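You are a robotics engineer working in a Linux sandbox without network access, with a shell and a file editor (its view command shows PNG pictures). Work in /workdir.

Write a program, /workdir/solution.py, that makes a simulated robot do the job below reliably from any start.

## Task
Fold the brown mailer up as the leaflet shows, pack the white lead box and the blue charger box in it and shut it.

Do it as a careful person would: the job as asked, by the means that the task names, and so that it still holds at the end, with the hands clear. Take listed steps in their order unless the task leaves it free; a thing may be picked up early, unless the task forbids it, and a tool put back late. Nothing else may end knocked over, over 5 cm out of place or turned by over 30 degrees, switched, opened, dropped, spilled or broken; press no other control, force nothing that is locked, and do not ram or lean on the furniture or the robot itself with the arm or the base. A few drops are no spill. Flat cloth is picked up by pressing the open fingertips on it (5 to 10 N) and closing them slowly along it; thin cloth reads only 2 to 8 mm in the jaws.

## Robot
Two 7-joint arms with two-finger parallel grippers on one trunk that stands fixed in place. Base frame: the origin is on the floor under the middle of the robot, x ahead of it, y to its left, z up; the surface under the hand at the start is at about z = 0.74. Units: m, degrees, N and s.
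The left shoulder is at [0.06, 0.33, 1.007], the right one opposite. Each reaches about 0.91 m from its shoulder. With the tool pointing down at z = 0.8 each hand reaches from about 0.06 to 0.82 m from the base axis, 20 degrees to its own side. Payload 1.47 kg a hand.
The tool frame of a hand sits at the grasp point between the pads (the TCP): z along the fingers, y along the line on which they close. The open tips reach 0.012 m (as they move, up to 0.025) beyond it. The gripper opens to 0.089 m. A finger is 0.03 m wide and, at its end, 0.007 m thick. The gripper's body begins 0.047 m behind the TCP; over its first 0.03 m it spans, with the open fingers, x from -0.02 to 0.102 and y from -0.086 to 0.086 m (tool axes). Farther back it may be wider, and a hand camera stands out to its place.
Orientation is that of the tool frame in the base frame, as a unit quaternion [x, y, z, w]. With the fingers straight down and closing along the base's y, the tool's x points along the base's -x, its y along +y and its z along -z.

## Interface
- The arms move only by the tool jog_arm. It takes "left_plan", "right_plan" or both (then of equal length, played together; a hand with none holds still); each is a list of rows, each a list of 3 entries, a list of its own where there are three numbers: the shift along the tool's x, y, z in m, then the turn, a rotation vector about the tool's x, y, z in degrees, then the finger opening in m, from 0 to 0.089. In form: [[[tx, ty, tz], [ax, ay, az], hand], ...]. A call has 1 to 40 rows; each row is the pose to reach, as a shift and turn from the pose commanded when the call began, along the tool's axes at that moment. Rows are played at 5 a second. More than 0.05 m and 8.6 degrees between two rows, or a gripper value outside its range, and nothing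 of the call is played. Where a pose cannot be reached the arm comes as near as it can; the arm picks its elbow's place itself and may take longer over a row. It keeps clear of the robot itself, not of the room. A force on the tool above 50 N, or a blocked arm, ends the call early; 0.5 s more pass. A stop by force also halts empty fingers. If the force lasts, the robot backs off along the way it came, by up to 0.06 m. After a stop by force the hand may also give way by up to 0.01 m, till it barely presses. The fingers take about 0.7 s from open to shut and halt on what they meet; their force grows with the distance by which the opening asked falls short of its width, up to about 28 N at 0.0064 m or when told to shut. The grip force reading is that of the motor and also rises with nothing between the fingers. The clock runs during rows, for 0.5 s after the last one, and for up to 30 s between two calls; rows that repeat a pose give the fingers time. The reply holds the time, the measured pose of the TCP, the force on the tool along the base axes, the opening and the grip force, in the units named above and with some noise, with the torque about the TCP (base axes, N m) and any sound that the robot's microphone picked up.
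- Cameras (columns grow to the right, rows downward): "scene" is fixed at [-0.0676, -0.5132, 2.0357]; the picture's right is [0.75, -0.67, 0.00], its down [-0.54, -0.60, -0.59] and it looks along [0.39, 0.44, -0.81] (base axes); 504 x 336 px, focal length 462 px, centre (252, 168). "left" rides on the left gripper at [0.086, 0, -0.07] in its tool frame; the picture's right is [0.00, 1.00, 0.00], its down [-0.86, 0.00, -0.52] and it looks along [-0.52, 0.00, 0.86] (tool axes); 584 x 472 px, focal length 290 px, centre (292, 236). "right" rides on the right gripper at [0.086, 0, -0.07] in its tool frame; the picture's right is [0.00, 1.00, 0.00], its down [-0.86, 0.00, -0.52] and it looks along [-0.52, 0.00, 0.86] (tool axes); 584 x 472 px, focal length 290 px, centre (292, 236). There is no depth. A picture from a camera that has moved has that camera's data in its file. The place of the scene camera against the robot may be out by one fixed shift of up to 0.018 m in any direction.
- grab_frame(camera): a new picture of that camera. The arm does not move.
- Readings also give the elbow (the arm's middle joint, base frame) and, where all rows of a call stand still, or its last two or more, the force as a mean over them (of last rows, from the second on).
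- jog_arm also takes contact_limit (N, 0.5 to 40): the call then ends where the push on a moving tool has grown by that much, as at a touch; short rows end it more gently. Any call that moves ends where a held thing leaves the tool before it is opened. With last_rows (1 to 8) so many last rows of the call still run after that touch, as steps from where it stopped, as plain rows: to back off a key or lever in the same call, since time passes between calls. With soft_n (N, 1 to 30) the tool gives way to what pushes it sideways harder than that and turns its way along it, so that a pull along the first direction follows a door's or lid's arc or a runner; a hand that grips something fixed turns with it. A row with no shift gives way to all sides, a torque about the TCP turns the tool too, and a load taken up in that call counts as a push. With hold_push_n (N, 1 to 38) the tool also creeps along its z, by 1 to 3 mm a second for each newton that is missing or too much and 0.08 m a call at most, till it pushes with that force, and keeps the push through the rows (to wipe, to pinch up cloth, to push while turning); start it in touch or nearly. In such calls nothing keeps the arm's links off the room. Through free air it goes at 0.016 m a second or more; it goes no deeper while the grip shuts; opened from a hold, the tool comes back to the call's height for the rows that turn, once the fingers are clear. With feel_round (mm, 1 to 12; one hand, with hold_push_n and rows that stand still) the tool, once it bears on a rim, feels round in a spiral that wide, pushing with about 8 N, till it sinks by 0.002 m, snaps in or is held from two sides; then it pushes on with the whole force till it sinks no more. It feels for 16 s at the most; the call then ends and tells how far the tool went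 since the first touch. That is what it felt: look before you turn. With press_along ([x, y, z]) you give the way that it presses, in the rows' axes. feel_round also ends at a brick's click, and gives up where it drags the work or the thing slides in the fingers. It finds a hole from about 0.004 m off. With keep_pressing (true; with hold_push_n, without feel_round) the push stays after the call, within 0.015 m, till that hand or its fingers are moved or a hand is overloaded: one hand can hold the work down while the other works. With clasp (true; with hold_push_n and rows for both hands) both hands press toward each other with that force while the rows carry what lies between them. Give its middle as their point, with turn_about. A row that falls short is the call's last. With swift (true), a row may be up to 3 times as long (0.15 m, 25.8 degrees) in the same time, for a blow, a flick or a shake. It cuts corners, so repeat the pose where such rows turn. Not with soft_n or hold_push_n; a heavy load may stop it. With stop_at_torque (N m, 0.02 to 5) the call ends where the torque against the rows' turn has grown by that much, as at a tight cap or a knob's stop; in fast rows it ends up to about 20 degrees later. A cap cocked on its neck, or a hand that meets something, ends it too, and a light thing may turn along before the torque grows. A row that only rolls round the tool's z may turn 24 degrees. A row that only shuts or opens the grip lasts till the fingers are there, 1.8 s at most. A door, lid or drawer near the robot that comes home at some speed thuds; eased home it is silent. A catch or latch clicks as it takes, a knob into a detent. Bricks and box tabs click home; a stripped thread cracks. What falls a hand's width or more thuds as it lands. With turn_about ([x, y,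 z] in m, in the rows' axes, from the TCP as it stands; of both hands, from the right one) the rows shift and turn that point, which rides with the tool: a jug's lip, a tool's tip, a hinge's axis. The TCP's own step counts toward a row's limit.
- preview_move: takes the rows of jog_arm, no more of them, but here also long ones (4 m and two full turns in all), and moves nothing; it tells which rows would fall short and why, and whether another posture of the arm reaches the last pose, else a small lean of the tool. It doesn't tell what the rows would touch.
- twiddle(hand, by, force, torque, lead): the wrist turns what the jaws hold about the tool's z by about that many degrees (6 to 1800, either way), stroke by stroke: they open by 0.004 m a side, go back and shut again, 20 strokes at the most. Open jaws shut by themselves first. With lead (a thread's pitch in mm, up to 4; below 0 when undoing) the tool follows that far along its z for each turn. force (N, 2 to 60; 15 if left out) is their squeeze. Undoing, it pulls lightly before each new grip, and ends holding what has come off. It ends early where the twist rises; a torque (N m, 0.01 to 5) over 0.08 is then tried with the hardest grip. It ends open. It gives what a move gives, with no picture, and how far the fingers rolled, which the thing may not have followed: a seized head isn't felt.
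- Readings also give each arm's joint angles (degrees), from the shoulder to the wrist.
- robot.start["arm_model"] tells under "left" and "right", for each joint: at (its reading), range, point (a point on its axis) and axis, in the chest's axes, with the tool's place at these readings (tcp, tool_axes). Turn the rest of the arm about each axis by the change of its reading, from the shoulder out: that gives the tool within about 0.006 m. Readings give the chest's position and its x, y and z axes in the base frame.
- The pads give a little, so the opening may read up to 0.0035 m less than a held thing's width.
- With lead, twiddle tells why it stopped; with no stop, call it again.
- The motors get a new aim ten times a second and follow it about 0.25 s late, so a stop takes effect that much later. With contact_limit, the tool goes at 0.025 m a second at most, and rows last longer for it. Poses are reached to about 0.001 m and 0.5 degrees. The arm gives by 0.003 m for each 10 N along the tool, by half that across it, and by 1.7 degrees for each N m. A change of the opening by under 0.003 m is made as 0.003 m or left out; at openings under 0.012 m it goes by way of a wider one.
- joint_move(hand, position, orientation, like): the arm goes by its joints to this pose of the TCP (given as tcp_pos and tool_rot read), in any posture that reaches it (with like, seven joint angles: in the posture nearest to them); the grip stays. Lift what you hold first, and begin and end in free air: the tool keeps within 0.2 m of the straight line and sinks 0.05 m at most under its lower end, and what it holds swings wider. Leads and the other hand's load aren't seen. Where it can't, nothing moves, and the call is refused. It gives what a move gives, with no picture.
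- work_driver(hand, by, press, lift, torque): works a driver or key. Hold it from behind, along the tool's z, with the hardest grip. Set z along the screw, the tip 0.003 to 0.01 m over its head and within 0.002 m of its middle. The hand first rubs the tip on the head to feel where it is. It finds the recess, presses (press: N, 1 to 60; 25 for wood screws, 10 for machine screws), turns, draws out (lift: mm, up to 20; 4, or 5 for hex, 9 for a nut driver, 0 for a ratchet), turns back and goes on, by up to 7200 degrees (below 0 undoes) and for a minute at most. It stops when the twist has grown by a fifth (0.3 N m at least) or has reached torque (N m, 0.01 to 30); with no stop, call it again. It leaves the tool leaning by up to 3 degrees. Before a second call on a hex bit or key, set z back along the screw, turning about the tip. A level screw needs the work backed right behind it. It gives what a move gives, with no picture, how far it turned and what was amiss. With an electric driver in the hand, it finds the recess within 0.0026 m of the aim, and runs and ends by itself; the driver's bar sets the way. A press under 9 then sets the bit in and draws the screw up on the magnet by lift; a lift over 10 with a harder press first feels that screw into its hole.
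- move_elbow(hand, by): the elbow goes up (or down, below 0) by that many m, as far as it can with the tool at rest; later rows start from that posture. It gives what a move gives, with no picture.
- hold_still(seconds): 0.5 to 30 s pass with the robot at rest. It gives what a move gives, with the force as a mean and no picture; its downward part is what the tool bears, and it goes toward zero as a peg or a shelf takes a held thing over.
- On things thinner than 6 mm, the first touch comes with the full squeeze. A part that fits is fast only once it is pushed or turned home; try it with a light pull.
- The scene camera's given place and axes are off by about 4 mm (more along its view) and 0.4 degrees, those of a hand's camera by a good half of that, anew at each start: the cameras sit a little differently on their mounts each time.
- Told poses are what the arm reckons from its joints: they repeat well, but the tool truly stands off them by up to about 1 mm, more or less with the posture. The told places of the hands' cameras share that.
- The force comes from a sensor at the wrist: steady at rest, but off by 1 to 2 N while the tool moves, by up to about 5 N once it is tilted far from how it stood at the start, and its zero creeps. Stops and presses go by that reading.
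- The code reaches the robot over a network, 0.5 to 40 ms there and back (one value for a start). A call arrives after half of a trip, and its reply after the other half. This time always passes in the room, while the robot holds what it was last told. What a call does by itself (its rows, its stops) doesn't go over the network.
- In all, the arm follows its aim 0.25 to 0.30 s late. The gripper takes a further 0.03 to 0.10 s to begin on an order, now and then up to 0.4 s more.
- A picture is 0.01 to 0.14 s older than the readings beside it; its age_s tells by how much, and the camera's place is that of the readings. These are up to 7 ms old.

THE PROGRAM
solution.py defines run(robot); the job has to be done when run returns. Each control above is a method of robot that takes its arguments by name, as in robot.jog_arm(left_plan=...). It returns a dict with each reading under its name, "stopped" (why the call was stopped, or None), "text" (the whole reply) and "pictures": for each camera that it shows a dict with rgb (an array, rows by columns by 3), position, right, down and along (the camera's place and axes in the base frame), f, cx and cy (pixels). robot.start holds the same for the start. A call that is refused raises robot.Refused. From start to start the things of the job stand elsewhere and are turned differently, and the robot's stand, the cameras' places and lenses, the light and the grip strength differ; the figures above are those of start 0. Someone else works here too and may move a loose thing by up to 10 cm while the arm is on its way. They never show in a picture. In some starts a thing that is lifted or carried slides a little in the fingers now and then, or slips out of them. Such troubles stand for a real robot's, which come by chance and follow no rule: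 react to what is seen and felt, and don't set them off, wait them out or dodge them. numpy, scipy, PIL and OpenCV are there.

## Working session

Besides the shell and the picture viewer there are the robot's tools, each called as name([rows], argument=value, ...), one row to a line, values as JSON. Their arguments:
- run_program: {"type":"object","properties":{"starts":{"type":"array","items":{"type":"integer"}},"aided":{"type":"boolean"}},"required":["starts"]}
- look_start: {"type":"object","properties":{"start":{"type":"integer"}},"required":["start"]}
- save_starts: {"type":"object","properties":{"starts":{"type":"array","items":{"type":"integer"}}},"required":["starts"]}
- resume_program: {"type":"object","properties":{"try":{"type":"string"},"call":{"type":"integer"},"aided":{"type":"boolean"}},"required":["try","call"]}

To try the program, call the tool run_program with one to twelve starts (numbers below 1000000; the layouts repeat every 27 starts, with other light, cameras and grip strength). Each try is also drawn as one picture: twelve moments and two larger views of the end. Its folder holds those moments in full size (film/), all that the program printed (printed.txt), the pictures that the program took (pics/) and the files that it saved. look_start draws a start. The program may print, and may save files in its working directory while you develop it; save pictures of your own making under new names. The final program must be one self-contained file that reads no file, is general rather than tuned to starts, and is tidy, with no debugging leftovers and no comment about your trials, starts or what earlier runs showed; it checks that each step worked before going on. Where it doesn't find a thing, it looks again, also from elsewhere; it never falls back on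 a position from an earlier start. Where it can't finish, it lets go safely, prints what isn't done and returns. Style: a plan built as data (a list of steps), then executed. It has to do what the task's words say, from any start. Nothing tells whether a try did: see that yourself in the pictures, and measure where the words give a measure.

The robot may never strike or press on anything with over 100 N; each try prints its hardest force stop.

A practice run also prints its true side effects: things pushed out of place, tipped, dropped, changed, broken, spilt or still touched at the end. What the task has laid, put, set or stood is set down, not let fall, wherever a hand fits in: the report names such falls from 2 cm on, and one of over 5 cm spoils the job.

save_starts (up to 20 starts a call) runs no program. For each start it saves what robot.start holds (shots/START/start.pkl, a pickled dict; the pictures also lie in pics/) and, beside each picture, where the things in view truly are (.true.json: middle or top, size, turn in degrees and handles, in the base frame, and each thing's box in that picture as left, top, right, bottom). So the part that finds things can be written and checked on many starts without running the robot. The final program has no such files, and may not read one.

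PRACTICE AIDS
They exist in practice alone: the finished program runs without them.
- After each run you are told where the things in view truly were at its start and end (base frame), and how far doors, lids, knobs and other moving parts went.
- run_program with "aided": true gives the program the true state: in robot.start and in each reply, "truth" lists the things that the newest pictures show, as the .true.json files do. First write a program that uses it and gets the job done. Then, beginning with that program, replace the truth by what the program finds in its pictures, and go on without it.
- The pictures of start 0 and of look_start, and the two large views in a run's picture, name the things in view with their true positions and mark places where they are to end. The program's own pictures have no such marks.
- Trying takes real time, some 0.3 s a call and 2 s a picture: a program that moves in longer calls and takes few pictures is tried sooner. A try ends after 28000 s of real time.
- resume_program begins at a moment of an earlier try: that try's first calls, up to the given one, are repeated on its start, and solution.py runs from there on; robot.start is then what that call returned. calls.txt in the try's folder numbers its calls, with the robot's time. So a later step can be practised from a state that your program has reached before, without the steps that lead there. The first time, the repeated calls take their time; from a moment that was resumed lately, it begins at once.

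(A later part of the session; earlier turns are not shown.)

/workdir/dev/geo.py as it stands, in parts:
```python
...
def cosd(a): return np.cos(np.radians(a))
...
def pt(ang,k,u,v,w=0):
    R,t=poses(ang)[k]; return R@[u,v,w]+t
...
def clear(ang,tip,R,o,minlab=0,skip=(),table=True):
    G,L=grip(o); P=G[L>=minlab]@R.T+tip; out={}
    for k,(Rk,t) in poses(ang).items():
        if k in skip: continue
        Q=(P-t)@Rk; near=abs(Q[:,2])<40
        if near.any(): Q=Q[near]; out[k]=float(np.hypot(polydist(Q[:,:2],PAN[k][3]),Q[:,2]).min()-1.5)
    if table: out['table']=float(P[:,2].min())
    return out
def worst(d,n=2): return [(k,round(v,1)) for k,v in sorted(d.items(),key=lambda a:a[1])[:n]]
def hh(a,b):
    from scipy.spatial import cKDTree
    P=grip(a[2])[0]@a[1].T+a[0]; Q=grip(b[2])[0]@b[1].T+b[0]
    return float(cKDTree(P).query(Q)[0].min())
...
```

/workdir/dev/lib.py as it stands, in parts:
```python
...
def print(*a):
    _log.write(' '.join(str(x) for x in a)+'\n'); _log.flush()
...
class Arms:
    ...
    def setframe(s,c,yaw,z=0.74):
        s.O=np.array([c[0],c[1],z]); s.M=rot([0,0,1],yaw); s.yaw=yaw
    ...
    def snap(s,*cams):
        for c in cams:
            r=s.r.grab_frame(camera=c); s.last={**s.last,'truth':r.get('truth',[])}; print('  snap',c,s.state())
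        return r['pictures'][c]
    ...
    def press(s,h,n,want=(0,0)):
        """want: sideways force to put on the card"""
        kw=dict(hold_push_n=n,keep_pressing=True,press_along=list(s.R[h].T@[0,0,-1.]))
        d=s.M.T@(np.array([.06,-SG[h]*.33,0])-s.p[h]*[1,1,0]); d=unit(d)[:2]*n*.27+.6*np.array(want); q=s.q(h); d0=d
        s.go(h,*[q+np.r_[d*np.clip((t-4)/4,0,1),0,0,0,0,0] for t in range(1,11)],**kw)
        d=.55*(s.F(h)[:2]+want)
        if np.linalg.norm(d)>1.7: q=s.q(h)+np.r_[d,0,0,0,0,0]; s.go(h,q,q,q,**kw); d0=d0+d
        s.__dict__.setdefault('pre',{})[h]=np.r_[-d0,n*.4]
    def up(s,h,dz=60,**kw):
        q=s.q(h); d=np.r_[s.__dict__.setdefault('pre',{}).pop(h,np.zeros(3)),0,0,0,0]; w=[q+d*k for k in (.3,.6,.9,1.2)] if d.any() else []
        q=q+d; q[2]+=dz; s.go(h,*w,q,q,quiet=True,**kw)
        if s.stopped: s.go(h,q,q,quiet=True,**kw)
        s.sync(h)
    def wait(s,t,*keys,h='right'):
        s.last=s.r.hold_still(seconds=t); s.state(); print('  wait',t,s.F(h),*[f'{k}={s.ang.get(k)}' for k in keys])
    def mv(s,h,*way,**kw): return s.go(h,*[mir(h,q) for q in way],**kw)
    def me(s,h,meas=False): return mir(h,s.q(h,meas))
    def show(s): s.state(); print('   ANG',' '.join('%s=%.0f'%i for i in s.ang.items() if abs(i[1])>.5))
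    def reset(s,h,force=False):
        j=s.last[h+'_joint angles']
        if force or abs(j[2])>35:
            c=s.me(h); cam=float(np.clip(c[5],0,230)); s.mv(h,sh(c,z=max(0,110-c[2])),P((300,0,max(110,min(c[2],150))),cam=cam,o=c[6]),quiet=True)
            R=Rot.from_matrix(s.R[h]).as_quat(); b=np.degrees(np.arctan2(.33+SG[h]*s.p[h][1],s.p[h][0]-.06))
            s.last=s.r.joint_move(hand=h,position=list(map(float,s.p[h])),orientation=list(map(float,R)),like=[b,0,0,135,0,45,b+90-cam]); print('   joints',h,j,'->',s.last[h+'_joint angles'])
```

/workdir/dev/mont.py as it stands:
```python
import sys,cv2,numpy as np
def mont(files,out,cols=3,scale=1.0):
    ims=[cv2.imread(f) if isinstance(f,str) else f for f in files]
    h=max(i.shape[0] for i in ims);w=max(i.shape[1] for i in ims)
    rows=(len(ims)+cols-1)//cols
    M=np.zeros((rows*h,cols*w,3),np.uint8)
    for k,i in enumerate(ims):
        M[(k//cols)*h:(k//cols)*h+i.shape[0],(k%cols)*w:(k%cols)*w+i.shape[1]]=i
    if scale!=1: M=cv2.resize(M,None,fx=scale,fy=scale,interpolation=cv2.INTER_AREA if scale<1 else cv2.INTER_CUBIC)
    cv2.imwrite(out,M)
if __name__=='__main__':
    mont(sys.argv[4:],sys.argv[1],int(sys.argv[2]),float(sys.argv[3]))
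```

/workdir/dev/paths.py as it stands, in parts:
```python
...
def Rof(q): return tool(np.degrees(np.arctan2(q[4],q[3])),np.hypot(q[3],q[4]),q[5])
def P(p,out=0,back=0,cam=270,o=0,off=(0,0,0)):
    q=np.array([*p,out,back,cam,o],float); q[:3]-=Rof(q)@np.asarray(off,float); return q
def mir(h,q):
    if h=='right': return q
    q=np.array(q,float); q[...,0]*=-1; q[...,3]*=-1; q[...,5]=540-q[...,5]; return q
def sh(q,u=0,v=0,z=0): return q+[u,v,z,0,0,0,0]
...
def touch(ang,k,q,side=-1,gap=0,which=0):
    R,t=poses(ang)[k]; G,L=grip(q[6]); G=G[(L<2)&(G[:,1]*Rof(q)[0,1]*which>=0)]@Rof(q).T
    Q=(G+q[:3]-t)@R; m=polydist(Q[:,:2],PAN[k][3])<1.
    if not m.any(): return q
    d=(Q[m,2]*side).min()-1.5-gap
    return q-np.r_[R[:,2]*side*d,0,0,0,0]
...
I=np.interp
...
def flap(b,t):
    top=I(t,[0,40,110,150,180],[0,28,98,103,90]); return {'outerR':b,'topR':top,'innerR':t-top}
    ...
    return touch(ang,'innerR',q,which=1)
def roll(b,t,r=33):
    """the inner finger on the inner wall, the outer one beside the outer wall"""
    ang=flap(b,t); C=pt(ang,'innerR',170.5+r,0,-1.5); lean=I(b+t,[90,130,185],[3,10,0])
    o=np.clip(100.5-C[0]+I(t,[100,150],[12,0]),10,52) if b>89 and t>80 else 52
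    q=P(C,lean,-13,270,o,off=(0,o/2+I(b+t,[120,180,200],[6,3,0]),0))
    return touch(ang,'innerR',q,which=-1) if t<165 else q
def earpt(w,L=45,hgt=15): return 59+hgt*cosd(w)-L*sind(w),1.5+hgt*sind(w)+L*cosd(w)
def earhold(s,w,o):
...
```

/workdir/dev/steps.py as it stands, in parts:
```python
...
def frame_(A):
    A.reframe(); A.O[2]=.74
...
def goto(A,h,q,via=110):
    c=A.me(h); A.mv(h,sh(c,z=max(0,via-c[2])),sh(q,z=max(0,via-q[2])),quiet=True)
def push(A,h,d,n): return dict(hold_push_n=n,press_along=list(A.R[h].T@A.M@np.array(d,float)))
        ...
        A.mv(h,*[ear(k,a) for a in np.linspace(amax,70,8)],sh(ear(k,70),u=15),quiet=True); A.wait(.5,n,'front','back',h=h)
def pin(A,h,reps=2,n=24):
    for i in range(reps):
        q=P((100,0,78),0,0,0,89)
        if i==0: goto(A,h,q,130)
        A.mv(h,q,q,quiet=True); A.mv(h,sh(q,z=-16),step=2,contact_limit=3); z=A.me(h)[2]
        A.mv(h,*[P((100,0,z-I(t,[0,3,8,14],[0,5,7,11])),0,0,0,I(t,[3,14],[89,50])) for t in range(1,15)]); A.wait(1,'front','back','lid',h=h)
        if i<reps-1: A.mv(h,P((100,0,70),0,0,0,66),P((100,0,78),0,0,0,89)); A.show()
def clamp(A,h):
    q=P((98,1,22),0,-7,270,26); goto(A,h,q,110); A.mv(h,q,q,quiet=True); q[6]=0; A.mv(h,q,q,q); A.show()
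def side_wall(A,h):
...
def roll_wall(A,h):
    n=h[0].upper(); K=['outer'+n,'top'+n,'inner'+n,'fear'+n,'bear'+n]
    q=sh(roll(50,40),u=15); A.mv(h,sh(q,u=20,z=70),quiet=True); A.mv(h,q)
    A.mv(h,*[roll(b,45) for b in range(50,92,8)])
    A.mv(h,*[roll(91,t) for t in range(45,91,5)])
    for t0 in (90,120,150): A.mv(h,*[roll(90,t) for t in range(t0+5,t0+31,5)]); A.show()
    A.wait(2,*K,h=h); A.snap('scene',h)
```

```bash
cd /workdir; sed -n '128,146p' runs/044_start0/calls.txt | tr '\n' ';'; cd dev; python3 - <<'E'
s=open('steps.py').read()
a=s.index('def pin('); b=s.index('def clamp')
s=s[:a]+'''def pin(A,h):
    q=P((100,0,78),0,0,0,89); goto(A,h,q,175); A.mv(h,q,q,quiet=True); A.mv(h,sh(q,z=-16),step=2,contact_limit=3); z=A.me(h)[2]
    f=lambda t:P((100,0,z-I(t,[0,3,10,14,20],[0,6,10,14,20])),0,-I(t,[10,20],[0,3]),0,I(t,[3,20],[89,30]))
    for t0 in (0,10,14,17): A.mv(h,*[f(t) for t in range(t0+1,{0:10,10:14,14:17,17:20}[t0]+1)])
    A.wait(1,'front','back','lid',h=h)
'''+s[b:]
s=s.replace("q[6]=0; A.mv(h,q,q,q); A.show()","q[6]=0; A.mv(h,q,q,q); A.show()")
open('steps.py','w').write(s)
E
cat > ex.py <<'E'
from steps import *
def run(robot):
    A=Arms(robot); A.snap('scene')
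    frame_(A); A.pre={'left':np.r_[3.3,4.2,8]}; A.up('left',120); A.reset('left',1); pin(A,'right'); A.snap('right'); frame_(A); clamp(A,'left'); A.up('right',100); A.press('left',12); A.snap('left'); A.show()
    frame_(A); roll_wall(A,'right')
E
```

```text
128 302.8 s hold_still;129 305.4 s jog_arm;130 308.6 s jog_arm;131 311.0 s jog_arm;132 312.4 s jog_arm;133 317.9 s hold_still;134 320.5 s jog_arm;135 322.0 s hold_still;136 327.6 s jog_arm;137 328.7 s jog_arm;138 330.5 s jog_arm;139 333.1 s jog_arm;140 335.0 s jog_arm;141 336.8 s jog_arm;142 338.6 s jog_arm;143 341.1 s hold_still;144 341.1 s grab_frame;145 341.1 s grab_frame;
```

resume_program(try="044_start0", call=135, aided=true)

```text
start 0: the program ran to its end; ended at 392 s after 30 calls; force stops 0; side effects: mailer left front ear is still touched; mailer left back ear is still touched; mailer right side is still touched; mailer right inner is still touched; picture: runs/046_start0/film.png
truly, at the start (base frame, m): brown mailer middle [0.494, 0.072, 0.741], turned -79.0 degrees; white lead box middle [0.563, 0.469, 0.749], turned 119.0 degrees; brown mailer inside top [0.498, 0.073, 0.743], turned -79.0 degrees; blue charger box middle [0.595, -0.254, 0.751], turned 138.0 degrees; brown mailer left inner wall middle [0.455, 0.27, 0.741], turned to 0.0 degrees (shut 90.0, open 0.0); brown mailer left wall top middle [0.461, 0.236, 0.741], turned to 0.0 degrees (shut 90.0, open 0.0); brown mailer left outer wall middle [0.468, 0.2, 0.741], turned to -0.0 degrees (shut 90.0, open 0.0); brown mailer left back ear middle [0.559, 0.208, 0.741], turned to 0.0 degrees (shut 90.0, open 0.0); brown mailer left front ear middle [0.382, 0.173, 0.741], turned to -0.0 degrees (shut 90.0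, open 0.0); brown mailer left lid wing middle [0.651, 0.216, 0.741], turned to 0.0 degrees (shut 90.0, open 0.0); brown mailer back wall middle [0.584, 0.09, 0.741], turned to -0.0 degrees (shut 90.0, open 0.0); brown mailer front wall middle [0.404, 0.054, 0.741], turned to 0.0 degrees (shut 90.0, open 0.0); brown mailer lid middle [0.672, 0.107, 0.741], turned to -0.0 degrees (shut 90.0, open 0.0); brown mailer tuck flap middle [0.756, 0.124, 0.741], turned to -0.0 degrees (shut 90.0, open 0.0); brown mailer right back ear middle [0.606, -0.03, 0.741], turned to 0.0 degrees (shut 90.0, open 0.0); brown mailer right outer wall middle [0.519, -0.057, 0.741], turned to -0.0 degrees (shut 90.0, open 0.0)
truly, at the end (base frame, m): brown mailer middle [0.424, 0.015, 0.741], turned -89.0 degrees; white lead box middle [0.563, 0.469, 0.749], turned 119.0 degrees; blue charger box middle [0.595, -0.254, 0.751], turned 138.0 degrees; brown mailer right wall top middle [0.426, -0.082, 0.807], turned to 78.9 degrees (shut 90.0, open 0.0); brown mailer right inner wall middle [0.425, -0.046, 0.808], turned to 12.9 degrees (shut 90.0, open 0.0); brown mailer left front ear middle [0.391, 0.11, 0.772], turned to 90.1 degrees (shut 90.0, open 0.0); brown mailer right outer wall middle [0.426, -0.084, 0.774], turned to 88.1 degrees (shut 90.0, open 0.0); brown mailer left back ear middle [0.456, 0.111, 0.773], turned to 90.1 degrees (shut 90.0, open 0.0); brown mailer right front ear middle [0.394, -0.08, 0.772], turned to 90.0 degrees (shut 90.0, open 0.0); brown mailer left outer wall middle [0.422, 0.146, 0.742], turned to 0.7 degrees (shut 90.0, open 0.0); brown mailer left wall top middle [0.422, 0.182, 0.742], turned to -0.0 degrees (shut 90.0, open 0.0); brown mailer right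 lid wing middle [0.485, -0.095, 0.864], turned to -0.6 degrees (shut 90.0, open 0.0); brown mailer left lid wing middle [0.482, 0.127, 0.865], turned to 0.0 degrees (shut 90.0, open 0.0); brown mailer front wall middle [0.367, 0.014, 0.774], turned to 92.3 degrees (shut 90.0, open 0.0); brown mailer back wall middle [0.484, 0.016, 0.774], turned to 89.3 degrees (shut 90.0, open 0.0); brown mailer left inner wall middle [0.421, 0.217, 0.743], turned to 0.0 degrees (shut 90.0, open 0.0)
truly, parts that move: brown mailer left inner wall turns from 90 (shut) to 0 (open) degrees: 0 at the start, 0 to 0 on the way, 0 at the end; brown mailer left wall top turns from 90 (shut) to 0 (open) degrees: 0 at the start, 0 to 0 on the way, -0 at the end; brown mailer left outer wall turns from 90 (shut) to 0 (open) degrees: -0 at the start, -0 to 0.7 on the way, 0.7 at the end; brown mailer left back ear turns from 90 (shut) to 0 (open) degrees: 0 at the start, 0 to 90.1 on the way, 90.1 at the end; brown mailer left front ear turns from 90 (shut) to 0 (open) degrees: -0 at the start, -0 to 90.1 on the way, 90.1 at the end; brown mailer left lid wing turns from 90 (shut) to 0 (open) degrees: 0 at the start, 0 to 0 on the way, 0 at the end; brown mailer back wall turns from 90 (shut) to 0 (open) degrees: -0 at the start, -0 to 89.3 on the way, 89.3 at the end; brown mailer front wall turns from 90 (shut) to 0 (open) degrees: 0 at the start, 0 to 92.3 on the way, 92.3 at the end
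```

```bash
cd /workdir; dev/L | cut -c1-220
```

```text
/workdir/runs/046_start0/
  snap scene fearL=86 bearL=86 front=69 back=64 innerR=5 topR=18 lid=3 fearR=86 MOVED [-12. 424.] 1 tilt0
frame [0.424, 0.012, 0.741] -89.0
   joints left [6.9, -2.2, 24.8, 136.5, 26.3, 38.5, 103.1] -> [1.2, -15.2, 1.7, 146.5, 0.5, 48.7, 93.4]
t335  r[100.1   0.9  69.2] e[0.1 0.9 7.2] F[ 0.3 -0.8  1.9] o89 j[1, 9, 33, 129] touch  outerR=52 bearR=85
t348  r[99.3  0.4 61.3] e[-0.7  0.4  2.1] F[-0.1 -0.4  6. ] o64 j[1, 9, 33, 128]   front=87 back=81 lid=1
t350  r[99.3  0.8 58.4] e[-0.7  0.8  3.1] F[-0.4 -0.1  7. ] o51 j[1, 8, 32, 129]   back=83
t352  r[99.1  0.7 57.1] e[-0.9  0.7  4.9] F[ 0.6 -0.2  4.5] o39 j[1, 8, 32, 130] touch ['stopped in row 3 (right hand): the held thing left the tool; the commanded pose is now the measured one'] back=85
t353  r[98.8  1.2 54.9] e[-1.2  1.2  2.7] F[ 0.6 -0.1  7.8] o39 j[2, 8, 32, 131]   bearR=86 back=87 front=91 lid=-2
t354  r[98.3  1.6 52.5] e[-1.7  1.6  3.3] F[ 0.4 -1.2  9.2] o30 j[2, 8, 32, 131]   outerR=50 fearR=88
  wait 1 [ 0.1 -1.1  9.2] front=91.5 back=88.1 lid=-1.1
  snap right 
frame [0.424, 0.012, 0.741] -89.0
t367  l[-96.1   1.8  22.7] e[1.9 0.8 0.7] F[ 3.4  0.9 -0.7] o3 j[38, 8, -5, -140] |r F[-1. -0.  8.]   fearL=88 bearL=88
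   ANG fearL=88 bearL=88 front=92 back=88 innerR=5 topR=18 lid=-1 fearR=88 outerR=50 bearR=87
t371  l[-97.5   1.9  22.2] e[2.3 3.6 0.2] F[-0.2  0.1 11.1] o3 j[37, 8, -5, -140]   fearL=90 bearL=90 back=88 MOVED [-3.  0.] 0 tilt0
  snap left  MOVED [-3.  0.] 0 tilt0
   ANG fearL=90 bearL=90 front=92 back=88 innerR=5 topR=18 wingR=-1 lid=-1 fearR=88 outerR=50 bearR=87
frame [0.424, 0.015, 0.742] -89.0
t380  r[195.5  -0.2  90. ] e[-0.5 -0.3  0.1] F[ 0.1 -0.5  0.2] o52 j[32, -11, -10, -152] |l F[-1.  1. 11.]   front=92
t382  r[104.9   1.3  95.1] e[0.  0.7 0.6] F[ 1.7 -0.6  0.6] o52 j[39, -5, -6, -148] |l F[-1.  1. 10.]   innerR=10 topR=31 fearR=90 bearR=90 MOVED [0. 0.] 0 tilt1
t384  r[85.8  0.7 73.4] e[0.1 0.7 1.1] F[1.2 0.4 3.3] o53 j[40, 2, -3, -130] |l F[-0.  2. 10.]   topR=67 innerR=16 lid=1
t386  r[80.2  2.4 60.2] e[-3.1  2.4  7. ] F[-0.5  1.4 10.9] o48 j[40, 5, -2, -126] |l F[-0.  0. 12.]   topR=73 innerR=20
   ANG fearL=90 bearL=90 front=92 back=89 outerL=1 innerR=20 topR=73 wingR=-1 lid=1 fearR=90 outerR=50 bearR=90
t388  r[89.4  2.5 44.9] e[4.  2.5 6.4] F[11.5 -0.7 16.2] o33 j[40, 6, -3, -125] |l F[-1.  1. 12.]   topR=68 innerR=16
   ANG fearL=90 bearL=90 front=92 back=89 outerL=1 innerR=16 topR=68 wingR=-1 lid=1 fearR=90 outerR=50 bearR=90
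t390  r[90.8  3.1 42.6] e[-4.2  3.1  8.6] F[-1.1  0.9 14.1] o33 j[39, 6, -3, -126] |l F[-1.  0. 13.]   topR=77 innerR=13
   ANG fearL=90 bearL=90 front=92 back=89 outerL=1 innerR=13 topR=77 wingR=-1 lid=1 fearR=90 outerR=50 bearR=89
  wait 2 [-0.4  1.1 14. ] outerR=49.9 topR=78.9 innerR=12.9 fearR=90.0 bearR=89.4
  snap scene 
  snap right outerR=88
```

```bash
cd /workdir; ls runs/046_start0/pics; python3 dev/mont.py dev/m.png 2 1 $(ls runs/046_start0/pics/*_right.png); sed -n '152,170p' runs/046_start0/calls.txt | tr '\n' ';'
```

```text
178_scene.json
178_scene.png
192_right.json
192_right.png
199_left.json
199_left.png
209_scene.json
209_scene.png
210_right.json
210_right.png
152 366.8 s jog_arm;153 368.1 s jog_arm;154 370.7 s jog_arm;155 370.8 s grab_frame;156 378.7 s jog_arm;157 379.9 s jog_arm;158 381.7 s jog_arm;159 384.3 s jog_arm;160 386.1 s jog_arm;161 388.0 s jog_arm;162 389.8 s jog_arm;163 392.3 s hold_still;164 392.3 s grab_frame;165 392.3 s grab_frame;
```

View /workdir/dev/m.png

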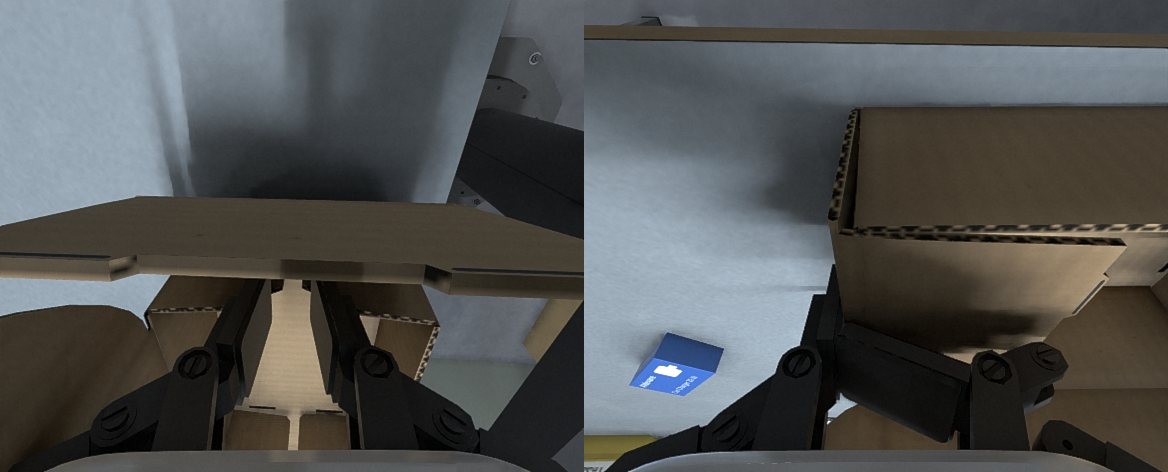

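```bash
cd /workdir/dev; cat > ex.py <<'E'
from steps import *
def run(robot):
    A=Arms(robot); A.snap('scene'); h='right'; n='R'; K=['outer'+n,'top'+n,'inner'+n,'front','back']
    A.o['left']=0; A.setframe([.424,.015],-89)
    q=A.me(h); A.mv(h,sh(q,z=-2)); A.wait(.5,*K)
    q=A.me('left'); q[6]=14; A.mv('left',sh(q,u=-1,z=2),sh(q,u=-1,z=2),sh(q,u=-1,z=2)); A.wait(.5,*K)
    for t0 in range(90,180,15): A.mv(h,*[roll(90,t) for t in range(t0+3,t0+16,3)])
    A.wait(2,*K,h=h); A.snap('scene',h)
E
```

```text
(no output)
```

resume_program(try="046_start0", call=159, aided=true)

```text
start 0: the program ran to its end; ended at 403 s after 15 calls; force stops 0; side effects: mailer left front ear is still touched; mailer left back ear is still touched; mailer right side is still touched; mailer right inner is still touched; picture: runs/047_start0/film.png
truly, at the start (base frame, m): brown mailer middle [0.494, 0.072, 0.741], turned -79.0 degrees; white lead box middle [0.563, 0.469, 0.749], turned 119.0 degrees; brown mailer inside top [0.498, 0.073, 0.743], turned -79.0 degrees; blue charger box middle [0.595, -0.254, 0.751], turned 138.0 degrees; brown mailer left inner wall middle [0.455, 0.27, 0.741], turned to 0.0 degrees (shut 90.0, open 0.0); brown mailer left wall top middle [0.461, 0.236, 0.741], turned to 0.0 degrees (shut 90.0, open 0.0); brown mailer left outer wall middle [0.468, 0.2, 0.741], turned to -0.0 degrees (shut 90.0, open 0.0); brown mailer left back ear middle [0.559, 0.208, 0.741], turned to 0.0 degrees (shut 90.0, open 0.0); brown mailer left front ear middle [0.382, 0.173, 0.741], turned to -0.0 degrees (shut 90.0, open 0.0); brown mailer left lid wing middle [0.651, 0.216, 0.741], turned to 0.0 degrees (shut 90.0, open 0.0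); brown mailer back wall middle [0.584, 0.09, 0.741], turned to -0.0 degrees (shut 90.0, open 0.0); brown mailer front wall middle [0.404, 0.054, 0.741], turned to 0.0 degrees (shut 90.0, open 0.0); brown mailer lid middle [0.672, 0.107, 0.741], turned to -0.0 degrees (shut 90.0, open 0.0); brown mailer tuck flap middle [0.756, 0.124, 0.741], turned to -0.0 degrees (shut 90.0, open 0.0); brown mailer right back ear middle [0.606, -0.03, 0.741], turned to 0.0 degrees (shut 90.0, open 0.0); brown mailer right outer wall middle [0.519, -0.057, 0.741], turned to -0.0 degrees (shut 90.0, open 0.0)
truly, at the end (base frame, m): brown mailer middle [0.421, 0.021, 0.747], turned -89.0 degrees; white lead box middle [0.563, 0.469, 0.749], turned 119.0 degrees; blue charger box middle [0.595, -0.254, 0.751], turned 138.0 degrees; brown mailer right wall top middle [0.423, -0.081, 0.807], turned to 89.3 degrees (shut 90.0, open 0.0); brown mailer right inner wall middle [0.423, -0.045, 0.804], turned to 11.7 degrees (shut 90.0, open 0.0); brown mailer right outer wall middle [0.423, -0.081, 0.774], turned to 86.9 degrees (shut 90.0, open 0.0); brown mailer left front ear middle [0.383, 0.114, 0.785], turned to 88.0 degrees (shut 90.0, open 0.0); brown mailer left back ear middle [0.456, 0.115, 0.785], turned to 88.1 degrees (shut 90.0, open 0.0); brown mailer right front ear middle [0.387, -0.077, 0.775], turned to 89.0 degrees (shut 90.0, open 0.0); brown mailer right back ear middle [0.459, -0.075, 0.775], turned to 89.0 degrees (shut 90.0, open 0.0); brown mailer left outer wall middle [0.419, 0.152, 0.753], turned to 0.1 degrees (shut 90.0, open 0.0); brown mailer right lid wing middle [0.494, -0.095, 0.863], turned to -0.6 degrees (shut 90.0, open 0.0); brown mailer front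 wall middle [0.359, 0.018, 0.779], turned to 83.7 degrees (shut 90.0, open 0.0); brown mailer back wall middle [0.484, 0.02, 0.779], turned to 83.7 degrees (shut 90.0, open 0.0); brown mailer left inner wall middle [0.418, 0.223, 0.757], turned to 0.0 degrees (shut 90.0, open 0.0); brown mailer left lid wing middle [0.49, 0.127, 0.875], turned to 0.0 degrees (shut 90.0, open 0.0)
truly, parts that move: brown mailer left inner wall turns from 90 (shut) to 0 (open) degrees: 0 at the start, 0 to 0 on the way, 0 at the end; brown mailer left wall top turns from 90 (shut) to 0 (open) degrees: 0 at the start, 0 to 0 on the way, 0 at the end; brown mailer left outer wall turns from 90 (shut) to 0 (open) degrees: -0 at the start, -0 to 0.7 on the way, 0.1 at the end; brown mailer left back ear turns from 90 (shut) to 0 (open) degrees: 0 at the start, 0 to 90.1 on the way, 88.1 at the end; brown mailer left front ear turns from 90 (shut) to 0 (open) degrees: -0 at the start, -0 to 90.1 on the way, 88 at the end; brown mailer left lid wing turns from 90 (shut) to 0 (open) degrees: 0 at the start, 0 to 0 on the way, 0 at the end; brown mailer back wall turns from 90 (shut) to 0 (open) degrees: -0 at the start, -0 to 88.8 on the way, 83.7 at the end; brown mailer front wall turns from 90 (shut) to 0 (open) degrees: 0 at the start, 0 to 92.3 on the way, 83.7 at the end
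```

```bash
cd /workdir; dev/L | cut -c1-220
```

```text
/workdir/runs/047_start0/
  snap scene topR=67 fearL=90 innerR=16 bearL=90 outerR=90 fearR=90 bearR=90 front=92 MOVED [-15. 424.] 1 tilt0
t385  r[84.2  0.6 71.8] e[-1.5  0.   0.1] F[0.7 0.7 3.1] o53 j[40, 2, -3, -130] |l F[-1.  1. 11.]   
  wait 0.5 [0.9 0.2 3. ] outerR=90.1 topR=68.5 innerR=16.9 front=92.3 back=None
t387  l[-95.8  -1.4  15.7] e[-2.3 -3.4 -8. ] F[-0.2  0.4 -0.3] o14 j[37, 9, -5, -140] |r F[1. 0. 3.]   fearL=86 bearL=86
  wait 0.5 [1.  0.1 2.8] outerR=90.0 topR=69.2 innerR=16.9 front=92.2 back=None
t390  r[81.2  1.  65.6] e[-3.4  1.   2.8] F[-2.   1.   6.5] o54 j[40, 4, -2, -128]   topR=71 innerR=22
t392  r[82.3  1.6 57. ] e[-1.   1.6  3.8] F[1.6 0.8 8.5] o48 j[40, 5, -3, -126]   back=83 MOVED [ 2. -0.] -1 tilt0
t394  r[82.2  0.7 47.3] e[-1.4  0.7  2.2] F[2.1 0.1 4. ] o41 j[40, 6, -3, -125] touch ['stopped in row 5 (right hand): the held thing left the tool; the commanded pose is now the measured one'] topR=73 innerR=14 bearR=92
t395  r[81.2  0.4 47.1] e[-2.5  0.4  2. ] F[-0.5  0.7  4.9] o41 j[40, 6, -2, -127]    MOVED [-4. -2.] 0 tilt0
t398  r[83.3  1.5 43.3] e[-2.1  1.5  4.8] F[ 1.1 -0.9 10.7] o33 j[40, 7, -3, -125]   innerR=12 fearL=89 bearL=89 MOVED [-6. -3.] 0 tilt0
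t399  r[85.8  1.4 41.9] e[-5.   1.4  7.2] F[-2.3 -1.7 13.9] o33 j[39, 7, -3, -126]   topR=83 bearR=89 MOVED [-6. -3.] 0 tilt1
t401  r[88.4  1.5 41.6] e[-6.6  1.5  7.6] F[-2.8 -2.5 15.3] o33 j[39, 6, -3, -126]   topR=87 outerR=88 MOVED [-6. -3.] 0 tilt3
  wait 2 [-1.7 -2.  13.7] outerR=86.9 topR=89.3 innerR=11.7 front=83.7 back=83.7
  snap scene  MOVED [-6. -3.] 0 tilt3
  snap right  MOVED [-6. -3.] 0 tilt3
```

```bash
cd /workdir; python3 dev/mont.py dev/m.png 2 1 $(ls runs/047_start0/pics/*_right.png | tail -1) runs/047_start0/film/11*
```

```text
(no output)
```

View /workdir/dev/m.png

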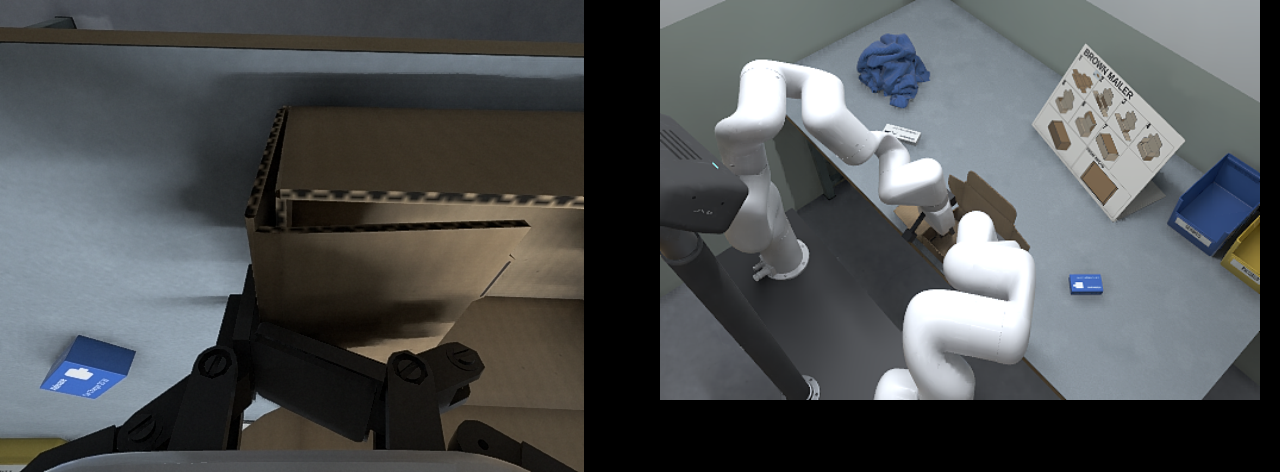

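```bash
cd /workdir/dev; python3 - <<'E'
s=open('paths.py').read()
a=s.index('def roll('); b=s.index('def earpt')
s=s[:a]+'''def roll(b,t):
    """the inner finger on the inner wall, the outer one beside the outer wall"""
    ang=flap(b,t); C=pt(ang,'innerR',170.5+I(t,[60,180],[52,44]),0,-1.5); lean=I(b+t,[90,135,190,230,265],[3,18,18,10,0])
    o=np.clip((100-C[0]+I(t,[60,100,170],[8,2,0]))/cosd(lean),10,68) if b>89 and t>60 else 68
    q=P(C,lean,-13,270,o,off=(0,o/2+I(b+t+lean,[120,180,200],[6,3,0]),0))
    return touch(ang,'innerR',q,which=-1) if t<165 else q
'''+s[b:]
open('paths.py','w').write(s)
E
cat > t1.py <<'E'
from paths import *
np.set_printoptions(precision=1,suppress=True,linewidth=200)
B={'front':88,'back':88,'fearR':88,'bearR':88,'fearL':86,'bearL':86,'lid':0}
Lq=mir('left',P((98,1,22),0,-7,270,14)); LH=(Lq[:3],Rof(Lq),14)
def rep(n,ang,q): print(n,q,worst(clear({**B,**ang},q[:3],Rof(q),q[6]),3),round(hh((q[:3],Rof(q),q[6]),LH)))
for b,t in ((50,25),(70,35),(91,45),(91,60),(91,72),(91,90),(90,110),(90,130),(90,150),(90,170),(90,180)): rep(('roll',b,t),flap(b,t),roll(b,t))
E
python3 t1.py
cat > ex.py <<'E'
from steps import *
def run(robot):
    A=Arms(robot); A.snap('scene'); h='right'; n='R'; K=['outer'+n,'top'+n,'inner'+n,'front','back','fear'+n,'bear'+n]
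    A.o['left']=0; A.setframe([.424,.015],-89)
    q=sh(roll(50,25),u=15); A.mv(h,sh(q,z=30),q,quiet=True)
    A.mv(h,*[roll(b,I(b,[50,91],[25,45])) for b in range(50,92,8)])
    A.mv(h,*[roll(91,t) for t in range(45,76,5)]); A.wait(.5,*K)
    q=A.me('left'); q[6]=14; A.mv('left',sh(q,u=-1,z=6),sh(q,u=-1,z=6),sh(q,u=-1,z=6)); A.wait(.5,*K)
    for t0 in range(75,180,15): A.mv(h,*[roll(90,t) for t in range(t0+3,t0+16,3)])
    A.wait(2,*K,h=h); A.snap('scene',h)
E
```

```text
('roll', 50, 25) [206.9   0.2 103.4   3.  -13.  270.   68. ] [('innerR', 0.2), ('topR', 48.6), ('outerR', 55.6)] 186
('roll', 70, 35) [149.9   0.6 115.8   8.  -13.  270.   68. ] [('innerR', 0.0), ('topR', 45.7), ('outerR', 52.7)] 137
('roll', 91, 45) [ 95.4   1.3 100.8  18.  -13.  270.   68. ] [('innerR', 0.0), ('outerR', 34.9), ('topR', 34.9)] 97
('roll', 91, 60) [ 84.3   1.3  89.8  18.  -13.  270.   68. ] [('innerR', -0.0), ('outerR', 19.8), ('topR', 19.8)] 86
('roll', 91, 72) [ 77.9   1.3  78.8  18.  -13.  270.   67.3] [('innerR', 0.0), ('outerR', 10.9), ('topR', 11.0)] 79
('roll', 91, 90) [ 71.8   1.2  62.   18.  -13.  270.   66.8] [('innerR', 0.0), ('outerR', 4.5), ('fearR', 4.7)] 71
('roll', 90, 110) [ 72.2   0.9  45.5  16.  -13.  270.   59.2] [('innerR', 0.0), ('outerR', 0.6), ('fearR', 1.7)] 69
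('roll', 90, 130) [ 75.9   0.6  33.4  12.  -13.  270.   48.3] [('outerR', -0.4), ('innerR', 0.0), ('fearR', 0.5)] 64
('roll', 90, 150) [ 82.4   0.2  25.    7.1 -13.  270.   34. ] [('outerR', -0.4), ('innerR', 0.0), ('fearR', 0.5)] 66
('roll', 90, 170) [ 90.9   0.   22.5   1.4 -13.  270.   18.2] [('innerR', -0.7), ('outerR', 0.3), ('fearR', 1.2)] 75
('roll', 90, 180) [ 94.7  -0.   23.    0.  -13.  270.   10.5] [('innerR', 0.2), ('topR', 0.3), ('outerR', 0.7)] 81
```

resume_program(try="046_start0", call=157, aided=true)

```text
start 0: the program ran to its end; ended at 406 s after 17 calls; force stops 0; side effects: mailer right side is still touched; mailer right inner is still touched; picture: runs/048_start0/film.png
truly, at the start (base frame, m): brown mailer middle [0.494, 0.072, 0.741], turned -79.0 degrees; white lead box middle [0.563, 0.469, 0.749], turned 119.0 degrees; brown mailer inside top [0.498, 0.073, 0.743], turned -79.0 degrees; blue charger box middle [0.595, -0.254, 0.751], turned 138.0 degrees; brown mailer left inner wall middle [0.455, 0.27, 0.741], turned to 0.0 degrees (shut 90.0, open 0.0); brown mailer left wall top middle [0.461, 0.236, 0.741], turned to 0.0 degrees (shut 90.0, open 0.0); brown mailer left outer wall middle [0.468, 0.2, 0.741], turned to -0.0 degrees (shut 90.0, open 0.0); brown mailer left back ear middle [0.559, 0.208, 0.741], turned to 0.0 degrees (shut 90.0, open 0.0); brown mailer left front ear middle [0.382, 0.173, 0.741], turned to -0.0 degrees (shut 90.0, open 0.0); brown mailer left lid wing middle [0.651, 0.216, 0.741], turned to 0.0 degrees (shut 90.0, open 0.0); brown mailer back wall middle [0.584, 0.09, 0.741], turned to -0.0 degrees (shut 90.0, open 0.0); brown mailer front wall middle [0.404, 0.054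, 0.741], turned to 0.0 degrees (shut 90.0, open 0.0); brown mailer lid middle [0.672, 0.107, 0.741], turned to -0.0 degrees (shut 90.0, open 0.0); brown mailer tuck flap middle [0.756, 0.124, 0.741], turned to -0.0 degrees (shut 90.0, open 0.0); brown mailer right back ear middle [0.606, -0.03, 0.741], turned to 0.0 degrees (shut 90.0, open 0.0); brown mailer right outer wall middle [0.519, -0.057, 0.741], turned to -0.0 degrees (shut 90.0, open 0.0)
truly, at the end (base frame, m): brown mailer middle [0.424, 0.016, 0.741], turned -89.0 degrees; white lead box middle [0.563, 0.469, 0.749], turned 119.0 degrees; blue charger box middle [0.595, -0.254, 0.751], turned 138.0 degrees; brown mailer right inner wall middle [0.425, -0.076, 0.777], turned to 109.6 degrees (shut 90.0, open 0.0); brown mailer right outer wall middle [0.425, -0.083, 0.774], turned to 89.9 degrees (shut 90.0, open 0.0); brown mailer right wall top middle [0.425, -0.079, 0.808], turned to 70.4 degrees (shut 90.0, open 0.0); brown mailer right front ear middle [0.389, -0.08, 0.776], turned to 89.6 degrees (shut 90.0, open 0.0); brown mailer left front ear middle [0.386, 0.112, 0.776], turned to 86.2 degrees (shut 90.0, open 0.0); brown mailer left back ear middle [0.459, 0.113, 0.776], turned to 85.8 degrees (shut 90.0, open 0.0); brown mailer right back ear middle [0.462, -0.079, 0.776], turned to 89.6 degrees (shut 90.0, open 0.0); brown mailer left outer wall middle [0.422, 0.147, 0.742], turned to 0.0 degrees (shut 90.0, open 0.0); brown mailer right lid wing middle [0.498, -0.094, 0.864], turned to -0.6 degrees (shut 90.0, open 0.0); brown mailer left lid wing middle [0.494, 0.128, 0.864], turned to 0.0 degrees (shut 90.0, open 0.0); brown mailer front wall middle [0.361, 0.015, 0.773], turned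 to 82.8 degrees (shut 90.0, open 0.0); brown mailer left inner wall middle [0.421, 0.218, 0.742], turned to -0.0 degrees (shut 90.0, open 0.0); brown mailer back wall middle [0.487, 0.017, 0.774], turned to 82.8 degrees (shut 90.0, open 0.0)
truly, parts that move: brown mailer left inner wall turns from 90 (shut) to 0 (open) degrees: 0 at the start, 0 to 0 on the way, -0 at the end; brown mailer left wall top turns from 90 (shut) to 0 (open) degrees: 0 at the start, 0 to 0 on the way, 0 at the end; brown mailer left outer wall turns from 90 (shut) to 0 (open) degrees: -0 at the start, -0 to 0.6 on the way, 0 at the end; brown mailer left back ear turns from 90 (shut) to 0 (open) degrees: 0 at the start, 0 to 90.1 on the way, 85.8 at the end; brown mailer left front ear turns from 90 (shut) to 0 (open) degrees: -0 at the start, -0 to 90.1 on the way, 86.2 at the end; brown mailer left lid wing turns from 90 (shut) to 0 (open) degrees: 0 at the start, 0 to 0 on the way, 0 at the end; brown mailer back wall turns from 90 (shut) to 0 (open) degrees: -0 at the start, -0 to 88.9 on the way, 82.8 at the end; brown mailer front wall turns from 90 (shut) to 0 (open) degrees: 0 at the start, 0 to 92.3 on the way, 82.8 at the end
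```

```bash
cd /workdir; dev/L | cut -c1-220
```

```text
/workdir/runs/048_start0/
  snap scene fearL=90 bearL=90 innerR=5 topR=18 front=92 back=89 outerR=52 fearR=88 MOVED [-15. 424.] 1 tilt0
t384  r[ 97.7   0.7 102.6] e[-0.1 -0.6  0.8] F[ 1.2 -0.1  0.9] o68 j[48, -6, -15, -171] |l F[-1.  2. 11.]   innerR=11 topR=32 outerR=90 fearR=90 bearR=90
t388  r[77.   0.5 77.6] e[ 0.2 -0.8  1.4] F[ 0.8 -1.5  1.5] o69 j[125, -13, -95, -138] |l F[ 1. -0. 12.]   innerR=14 topR=60
  wait 0.5 [ 0.5 -0.6  1.7] outerR=90.4 topR=60.0 innerR=14.1 front=92.3 back=88.9 fearR=90.0 bearR=90.0
t390  l[-95.8  -1.5  20. ] e[-2.1 -3.5 -8. ] F[ 0.   0.5 -0.3] o14 j[38, 8, -5, -140]   fearL=86 bearL=86 front=82
  wait 0.5 [ 0.2 -0.7  1.6] outerR=90.4 topR=60.2 innerR=14.1 front=82.2 back=88.9 fearR=90.0 bearR=90.0
t393  r[72.4  0.7 63.8] e[-0.2 -0.4  0.7] F[ 1.3 -0.5  2.3] o66 j[137, -13, -108, -137]   topR=67 innerR=22 back=82 MOVED [-2.  0.] 0 tilt0
t395  r[70.8 -0.  50.1] e[-1.  -1.   0.5] F[-0.5 -1.3  2.1] o60 j[149, -13, -119, -134]   topR=72 innerR=34 MOVED [-2.  0.] 0 tilt0
t396  r[73.1  0.  39.6] e[-0.6 -0.7  0.5] F[ 0.3 -0.7  2.1] o56 j[160, -12, -130, -129]   topR=79 innerR=40
t398  r[77.  -0.2 31.7] e[-0.5 -0.7  0.9] F[ 0.7 -1.   2.8] o44 j[161, -14, -131, -119]   innerR=50 topR=85 front=84
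t400  r[82.2 -0.7 26.4] e[-0.2 -0.9  1.5] F[ 0.8 -0.4  2.6] o34 j[158, -16, -128, -109]   innerR=61 topR=89 back=84
t402  r[87.1 -0.5 23.7] e[-2.  -0.6  1.2] F[-1.2 -0.1  2.9] o23 j[156, -18, -124, -104]   innerR=74
t404  r[94.3 -0.8 24.3] e[-0.5 -0.8  1.3] F[-0.4  0.1  2.4] o9 j[156, -18, -122, -103]   innerR=110 topR=70
  wait 2 [0.1 0.2 1.9] outerR=89.9 topR=70.4 innerR=109.6 front=82.8 back=84.2 fearR=89.6 bearR=89.6
  snap scene 
  snap right 
```

```bash
cd /workdir; python3 dev/mont.py dev/m.png 2 1 $(ls runs/048_start0/pics/*_right.png | tail -1) runs/046_start0/pics/199_left.png; tail -8 runs/048_start0/calls.txt | tr '\n' ';'
```

```text
167 396.4 s jog_arm;168 398.0 s jog_arm;169 400.1 s jog_arm;170 401.7 s jog_arm;171 403.9 s jog_arm;172 406.4 s hold_still;173 406.4 s grab_frame;174 406.4 s grab_frame;
```

View /workdir/dev/m.png

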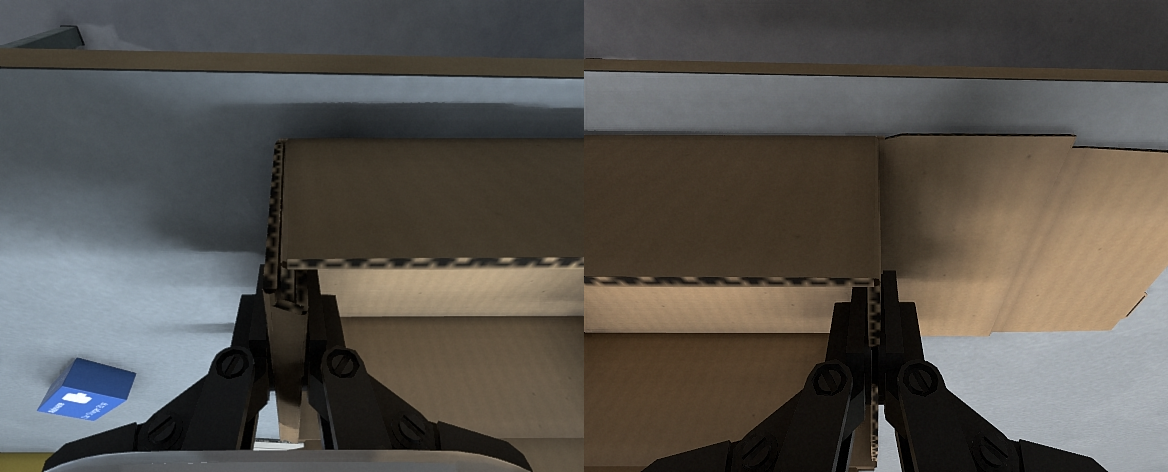

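```bash
cd /workdir/dev; cat > ex.py <<'E'
from steps import *
def run(robot):
    A=Arms(robot); A.snap('scene'); h='right'; n='R'; K=['outer'+n,'top'+n,'inner'+n,'front','back','fear'+n,'bear'+n]
    A.o['left']=14; A.o[h]=10.5; A.setframe([.424,.016],-89)
    q=A.me(h); q[2]-=1
    for o in (0,13.5,17,22,30):
        q[6]=o; A.mv(h,q,q,q); A.wait(.5,*K); print(A.last['right_finger_force'])
    A.snap(h)
E
```

```text
(no output)
```

resume_program(try="048_start0", call=172, aided=true)

```text
start 0: the program ran to its end; ended at 418 s after 12 calls; force stops 0; side effects: none; picture: runs/049_start0/film.png
truly, at the start (base frame, m): brown mailer middle [0.494, 0.072, 0.741], turned -79.0 degrees; white lead box middle [0.563, 0.469, 0.749], turned 119.0 degrees; brown mailer inside top [0.498, 0.073, 0.743], turned -79.0 degrees; blue charger box middle [0.595, -0.254, 0.751], turned 138.0 degrees; brown mailer left inner wall middle [0.455, 0.27, 0.741], turned to 0.0 degrees (shut 90.0, open 0.0); brown mailer left wall top middle [0.461, 0.236, 0.741], turned to 0.0 degrees (shut 90.0, open 0.0); brown mailer left outer wall middle [0.468, 0.2, 0.741], turned to -0.0 degrees (shut 90.0, open 0.0); brown mailer left back ear middle [0.559, 0.208, 0.741], turned to 0.0 degrees (shut 90.0, open 0.0); brown mailer left front ear middle [0.382, 0.173, 0.741], turned to -0.0 degrees (shut 90.0, open 0.0); brown mailer left lid wing middle [0.651, 0.216, 0.741], turned to 0.0 degrees (shut 90.0, open 0.0); brown mailer back wall middle [0.584, 0.09, 0.741], turned to -0.0 degrees (shut 90.0, open 0.0); brown mailer front wall middle [0.404, 0.054, 0.741], turned to 0.0 degrees (shut 90.0, open 0.0); brown mailer lid middle [0.672, 0.107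, 0.741], turned to -0.0 degrees (shut 90.0, open 0.0); brown mailer tuck flap middle [0.756, 0.124, 0.741], turned to -0.0 degrees (shut 90.0, open 0.0); brown mailer right back ear middle [0.606, -0.03, 0.741], turned to 0.0 degrees (shut 90.0, open 0.0); brown mailer right outer wall middle [0.519, -0.057, 0.741], turned to -0.0 degrees (shut 90.0, open 0.0)
truly, at the end (base frame, m): brown mailer middle [0.424, 0.016, 0.741], turned -89.0 degrees; white lead box middle [0.563, 0.469, 0.749], turned 119.0 degrees; blue charger box middle [0.595, -0.254, 0.751], turned 138.0 degrees; brown mailer right inner wall middle [0.425, -0.076, 0.777], turned to 108.3 degrees (shut 90.0, open 0.0); brown mailer right outer wall middle [0.425, -0.083, 0.774], turned to 89.9 degrees (shut 90.0, open 0.0); brown mailer right wall top middle [0.425, -0.079, 0.808], turned to 70.7 degrees (shut 90.0, open 0.0); brown mailer right front ear middle [0.388, -0.08, 0.776], turned to 89.6 degrees (shut 90.0, open 0.0); brown mailer left front ear middle [0.385, 0.112, 0.776], turned to 86.2 degrees (shut 90.0, open 0.0); brown mailer left back ear middle [0.459, 0.113, 0.776], turned to 85.8 degrees (shut 90.0, open 0.0); brown mailer left outer wall middle [0.422, 0.147, 0.742], turned to 0.0 degrees (shut 90.0, open 0.0); brown mailer left wall top middle [0.421, 0.182, 0.742], turned to -0.0 degrees (shut 90.0, open 0.0); brown mailer left lid wing middle [0.494, 0.128, 0.864], turned to 0.0 degrees (shut 90.0, open 0.0); brown mailer front wall middle [0.361, 0.015, 0.773], turned to 82.9 degrees (shut 90.0, open 0.0); brown mailer left inner wall middle [0.42, 0.218, 0.742], turned to -0.0 degrees (shut 90.0, open 0.0); brown mailer back wall middle [0.487, 0.017, 0.774], turned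 to 82.9 degrees (shut 90.0, open 0.0); brown mailer lid middle [0.496, 0.017, 0.863], turned to 2.0 degrees (shut 90.0, open 0.0)
truly, parts that move: brown mailer left inner wall turns from 90 (shut) to 0 (open) degrees: 0 at the start, 0 to 0 on the way, -0 at the end; brown mailer left wall top turns from 90 (shut) to 0 (open) degrees: 0 at the start, 0 to 0 on the way, -0 at the end; brown mailer left outer wall turns from 90 (shut) to 0 (open) degrees: -0 at the start, -0 to 0.6 on the way, 0 at the end; brown mailer left back ear turns from 90 (shut) to 0 (open) degrees: 0 at the start, 0 to 90.1 on the way, 85.8 at the end; brown mailer left front ear turns from 90 (shut) to 0 (open) degrees: -0 at the start, -0 to 90.1 on the way, 86.2 at the end; brown mailer left lid wing turns from 90 (shut) to 0 (open) degrees: 0 at the start, 0 to 0 on the way, 0 at the end; brown mailer back wall turns from 90 (shut) to 0 (open) degrees: -0 at the start, -0 to 88.8 on the way, 82.9 at the end; brown mailer front wall turns from 90 (shut) to 0 (open) degrees: 0 at the start, 0 to 92.3 on the way, 82.9 at the end
```

```bash
cd /workdir; dev/L | cut -c1-220
```

```text
/workdir/runs/049_start0/
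  snap scene innerR=110 outerR=90 topR=70 fearR=90 fearL=86 bearL=86 bearR=90 front=83 MOVED [-16. 424.] 1 tilt0
t408  r[94.7 -1.  24.8] e[-0.1 -0.   1.5] F[ 0.7 -1.5  4.8] o9 j[156, -18, -122, -103]   
  wait 0.5 [ 0.4 -0.6  4.5] outerR=89.9 topR=70.6 innerR=109.5 front=82.9 back=None fearR=89.6 bearR=89.6
27.9
t410  r[95.1 -1.4 22.9] e[ 0.2 -0.4 -0.4] F[-0.  -0.4  0.1] o13 j[156, -19, -122, -103]   
  wait 0.5 [-0.  -0.5  0.2] outerR=89.9 topR=70.7 innerR=108.3 front=82.9 back=None fearR=89.6 bearR=89.6
0.0
t413  r[95.7 -0.4 22.8] e[ 0.8  0.6 -0.5] F[-0.1 -0.2  0.2] o17 j[156, -18, -123, -102]   
  wait 0.5 [-0.2 -0.4  0.2] outerR=89.9 topR=70.7 innerR=108.3 front=82.9 back=None fearR=89.6 bearR=89.6
0.0
t415  r[94.3 -0.6 23.7] e[-0.5  0.3  0.4] F[-0.1 -0.2 -0.1] o22 j[156, -19, -122, -103]   
  wait 0.5 [ 0.1 -0.4 -0.1] outerR=89.9 topR=70.7 innerR=108.3 front=82.9 back=None fearR=89.6 bearR=89.6
0.0
t417  r[95.3 -1.2 23. ] e[ 0.5 -0.3 -0.3] F[-0.  -0.4  0. ] o30 j[155, -19, -122, -102]   
  wait 0.5 [-0.1 -0.4  0. ] outerR=89.9 topR=70.7 innerR=108.3 front=82.9 back=None fearR=89.6 bearR=89.6
0.0
  snap right back=83 lid=2
```

```bash
cd /workdir; grep -il "click" runs/04*/log.txt runs/04*/printed.txt; cd dev; cat > ex.py <<'E'
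from steps import *
def run(robot):
    A=Arms(robot); A.snap('scene'); h='right'; n='R'; K=['outer'+n,'top'+n,'inner'+n,'front','back','fear'+n,'bear'+n]
    A.o['left']=14; A.setframe([.424,.016],-89)
    A.up('left',100); A.up(h,90); A.reset(h,1)
    q=P((40,-10,95),-20,0,180); A.mv(h,sh(q,z=50),q); A.snap(h)
    q=P((92,0,80),0,-3,0); A.mv(h,sh(A.me(h),z=40),sh(q,z=50),q); A.mv(h,sh(q,z=-15),step=2,contact_limit=3); 
    for n in (10,20,30,38):
        q=A.me(h); r=A.mv(h,*[q]*10,**push(A,h,[0,0,-1],n)); A.wait(.5,*K)
    A.up(h,20); A.wait(1,*K)
    q=P((40,-10,95),-20,0,180); A.mv(h,sh(A.me(h),z=40),sh(q,z=50),q); A.snap(h); A.show()
E
```

```text
(no output)
```

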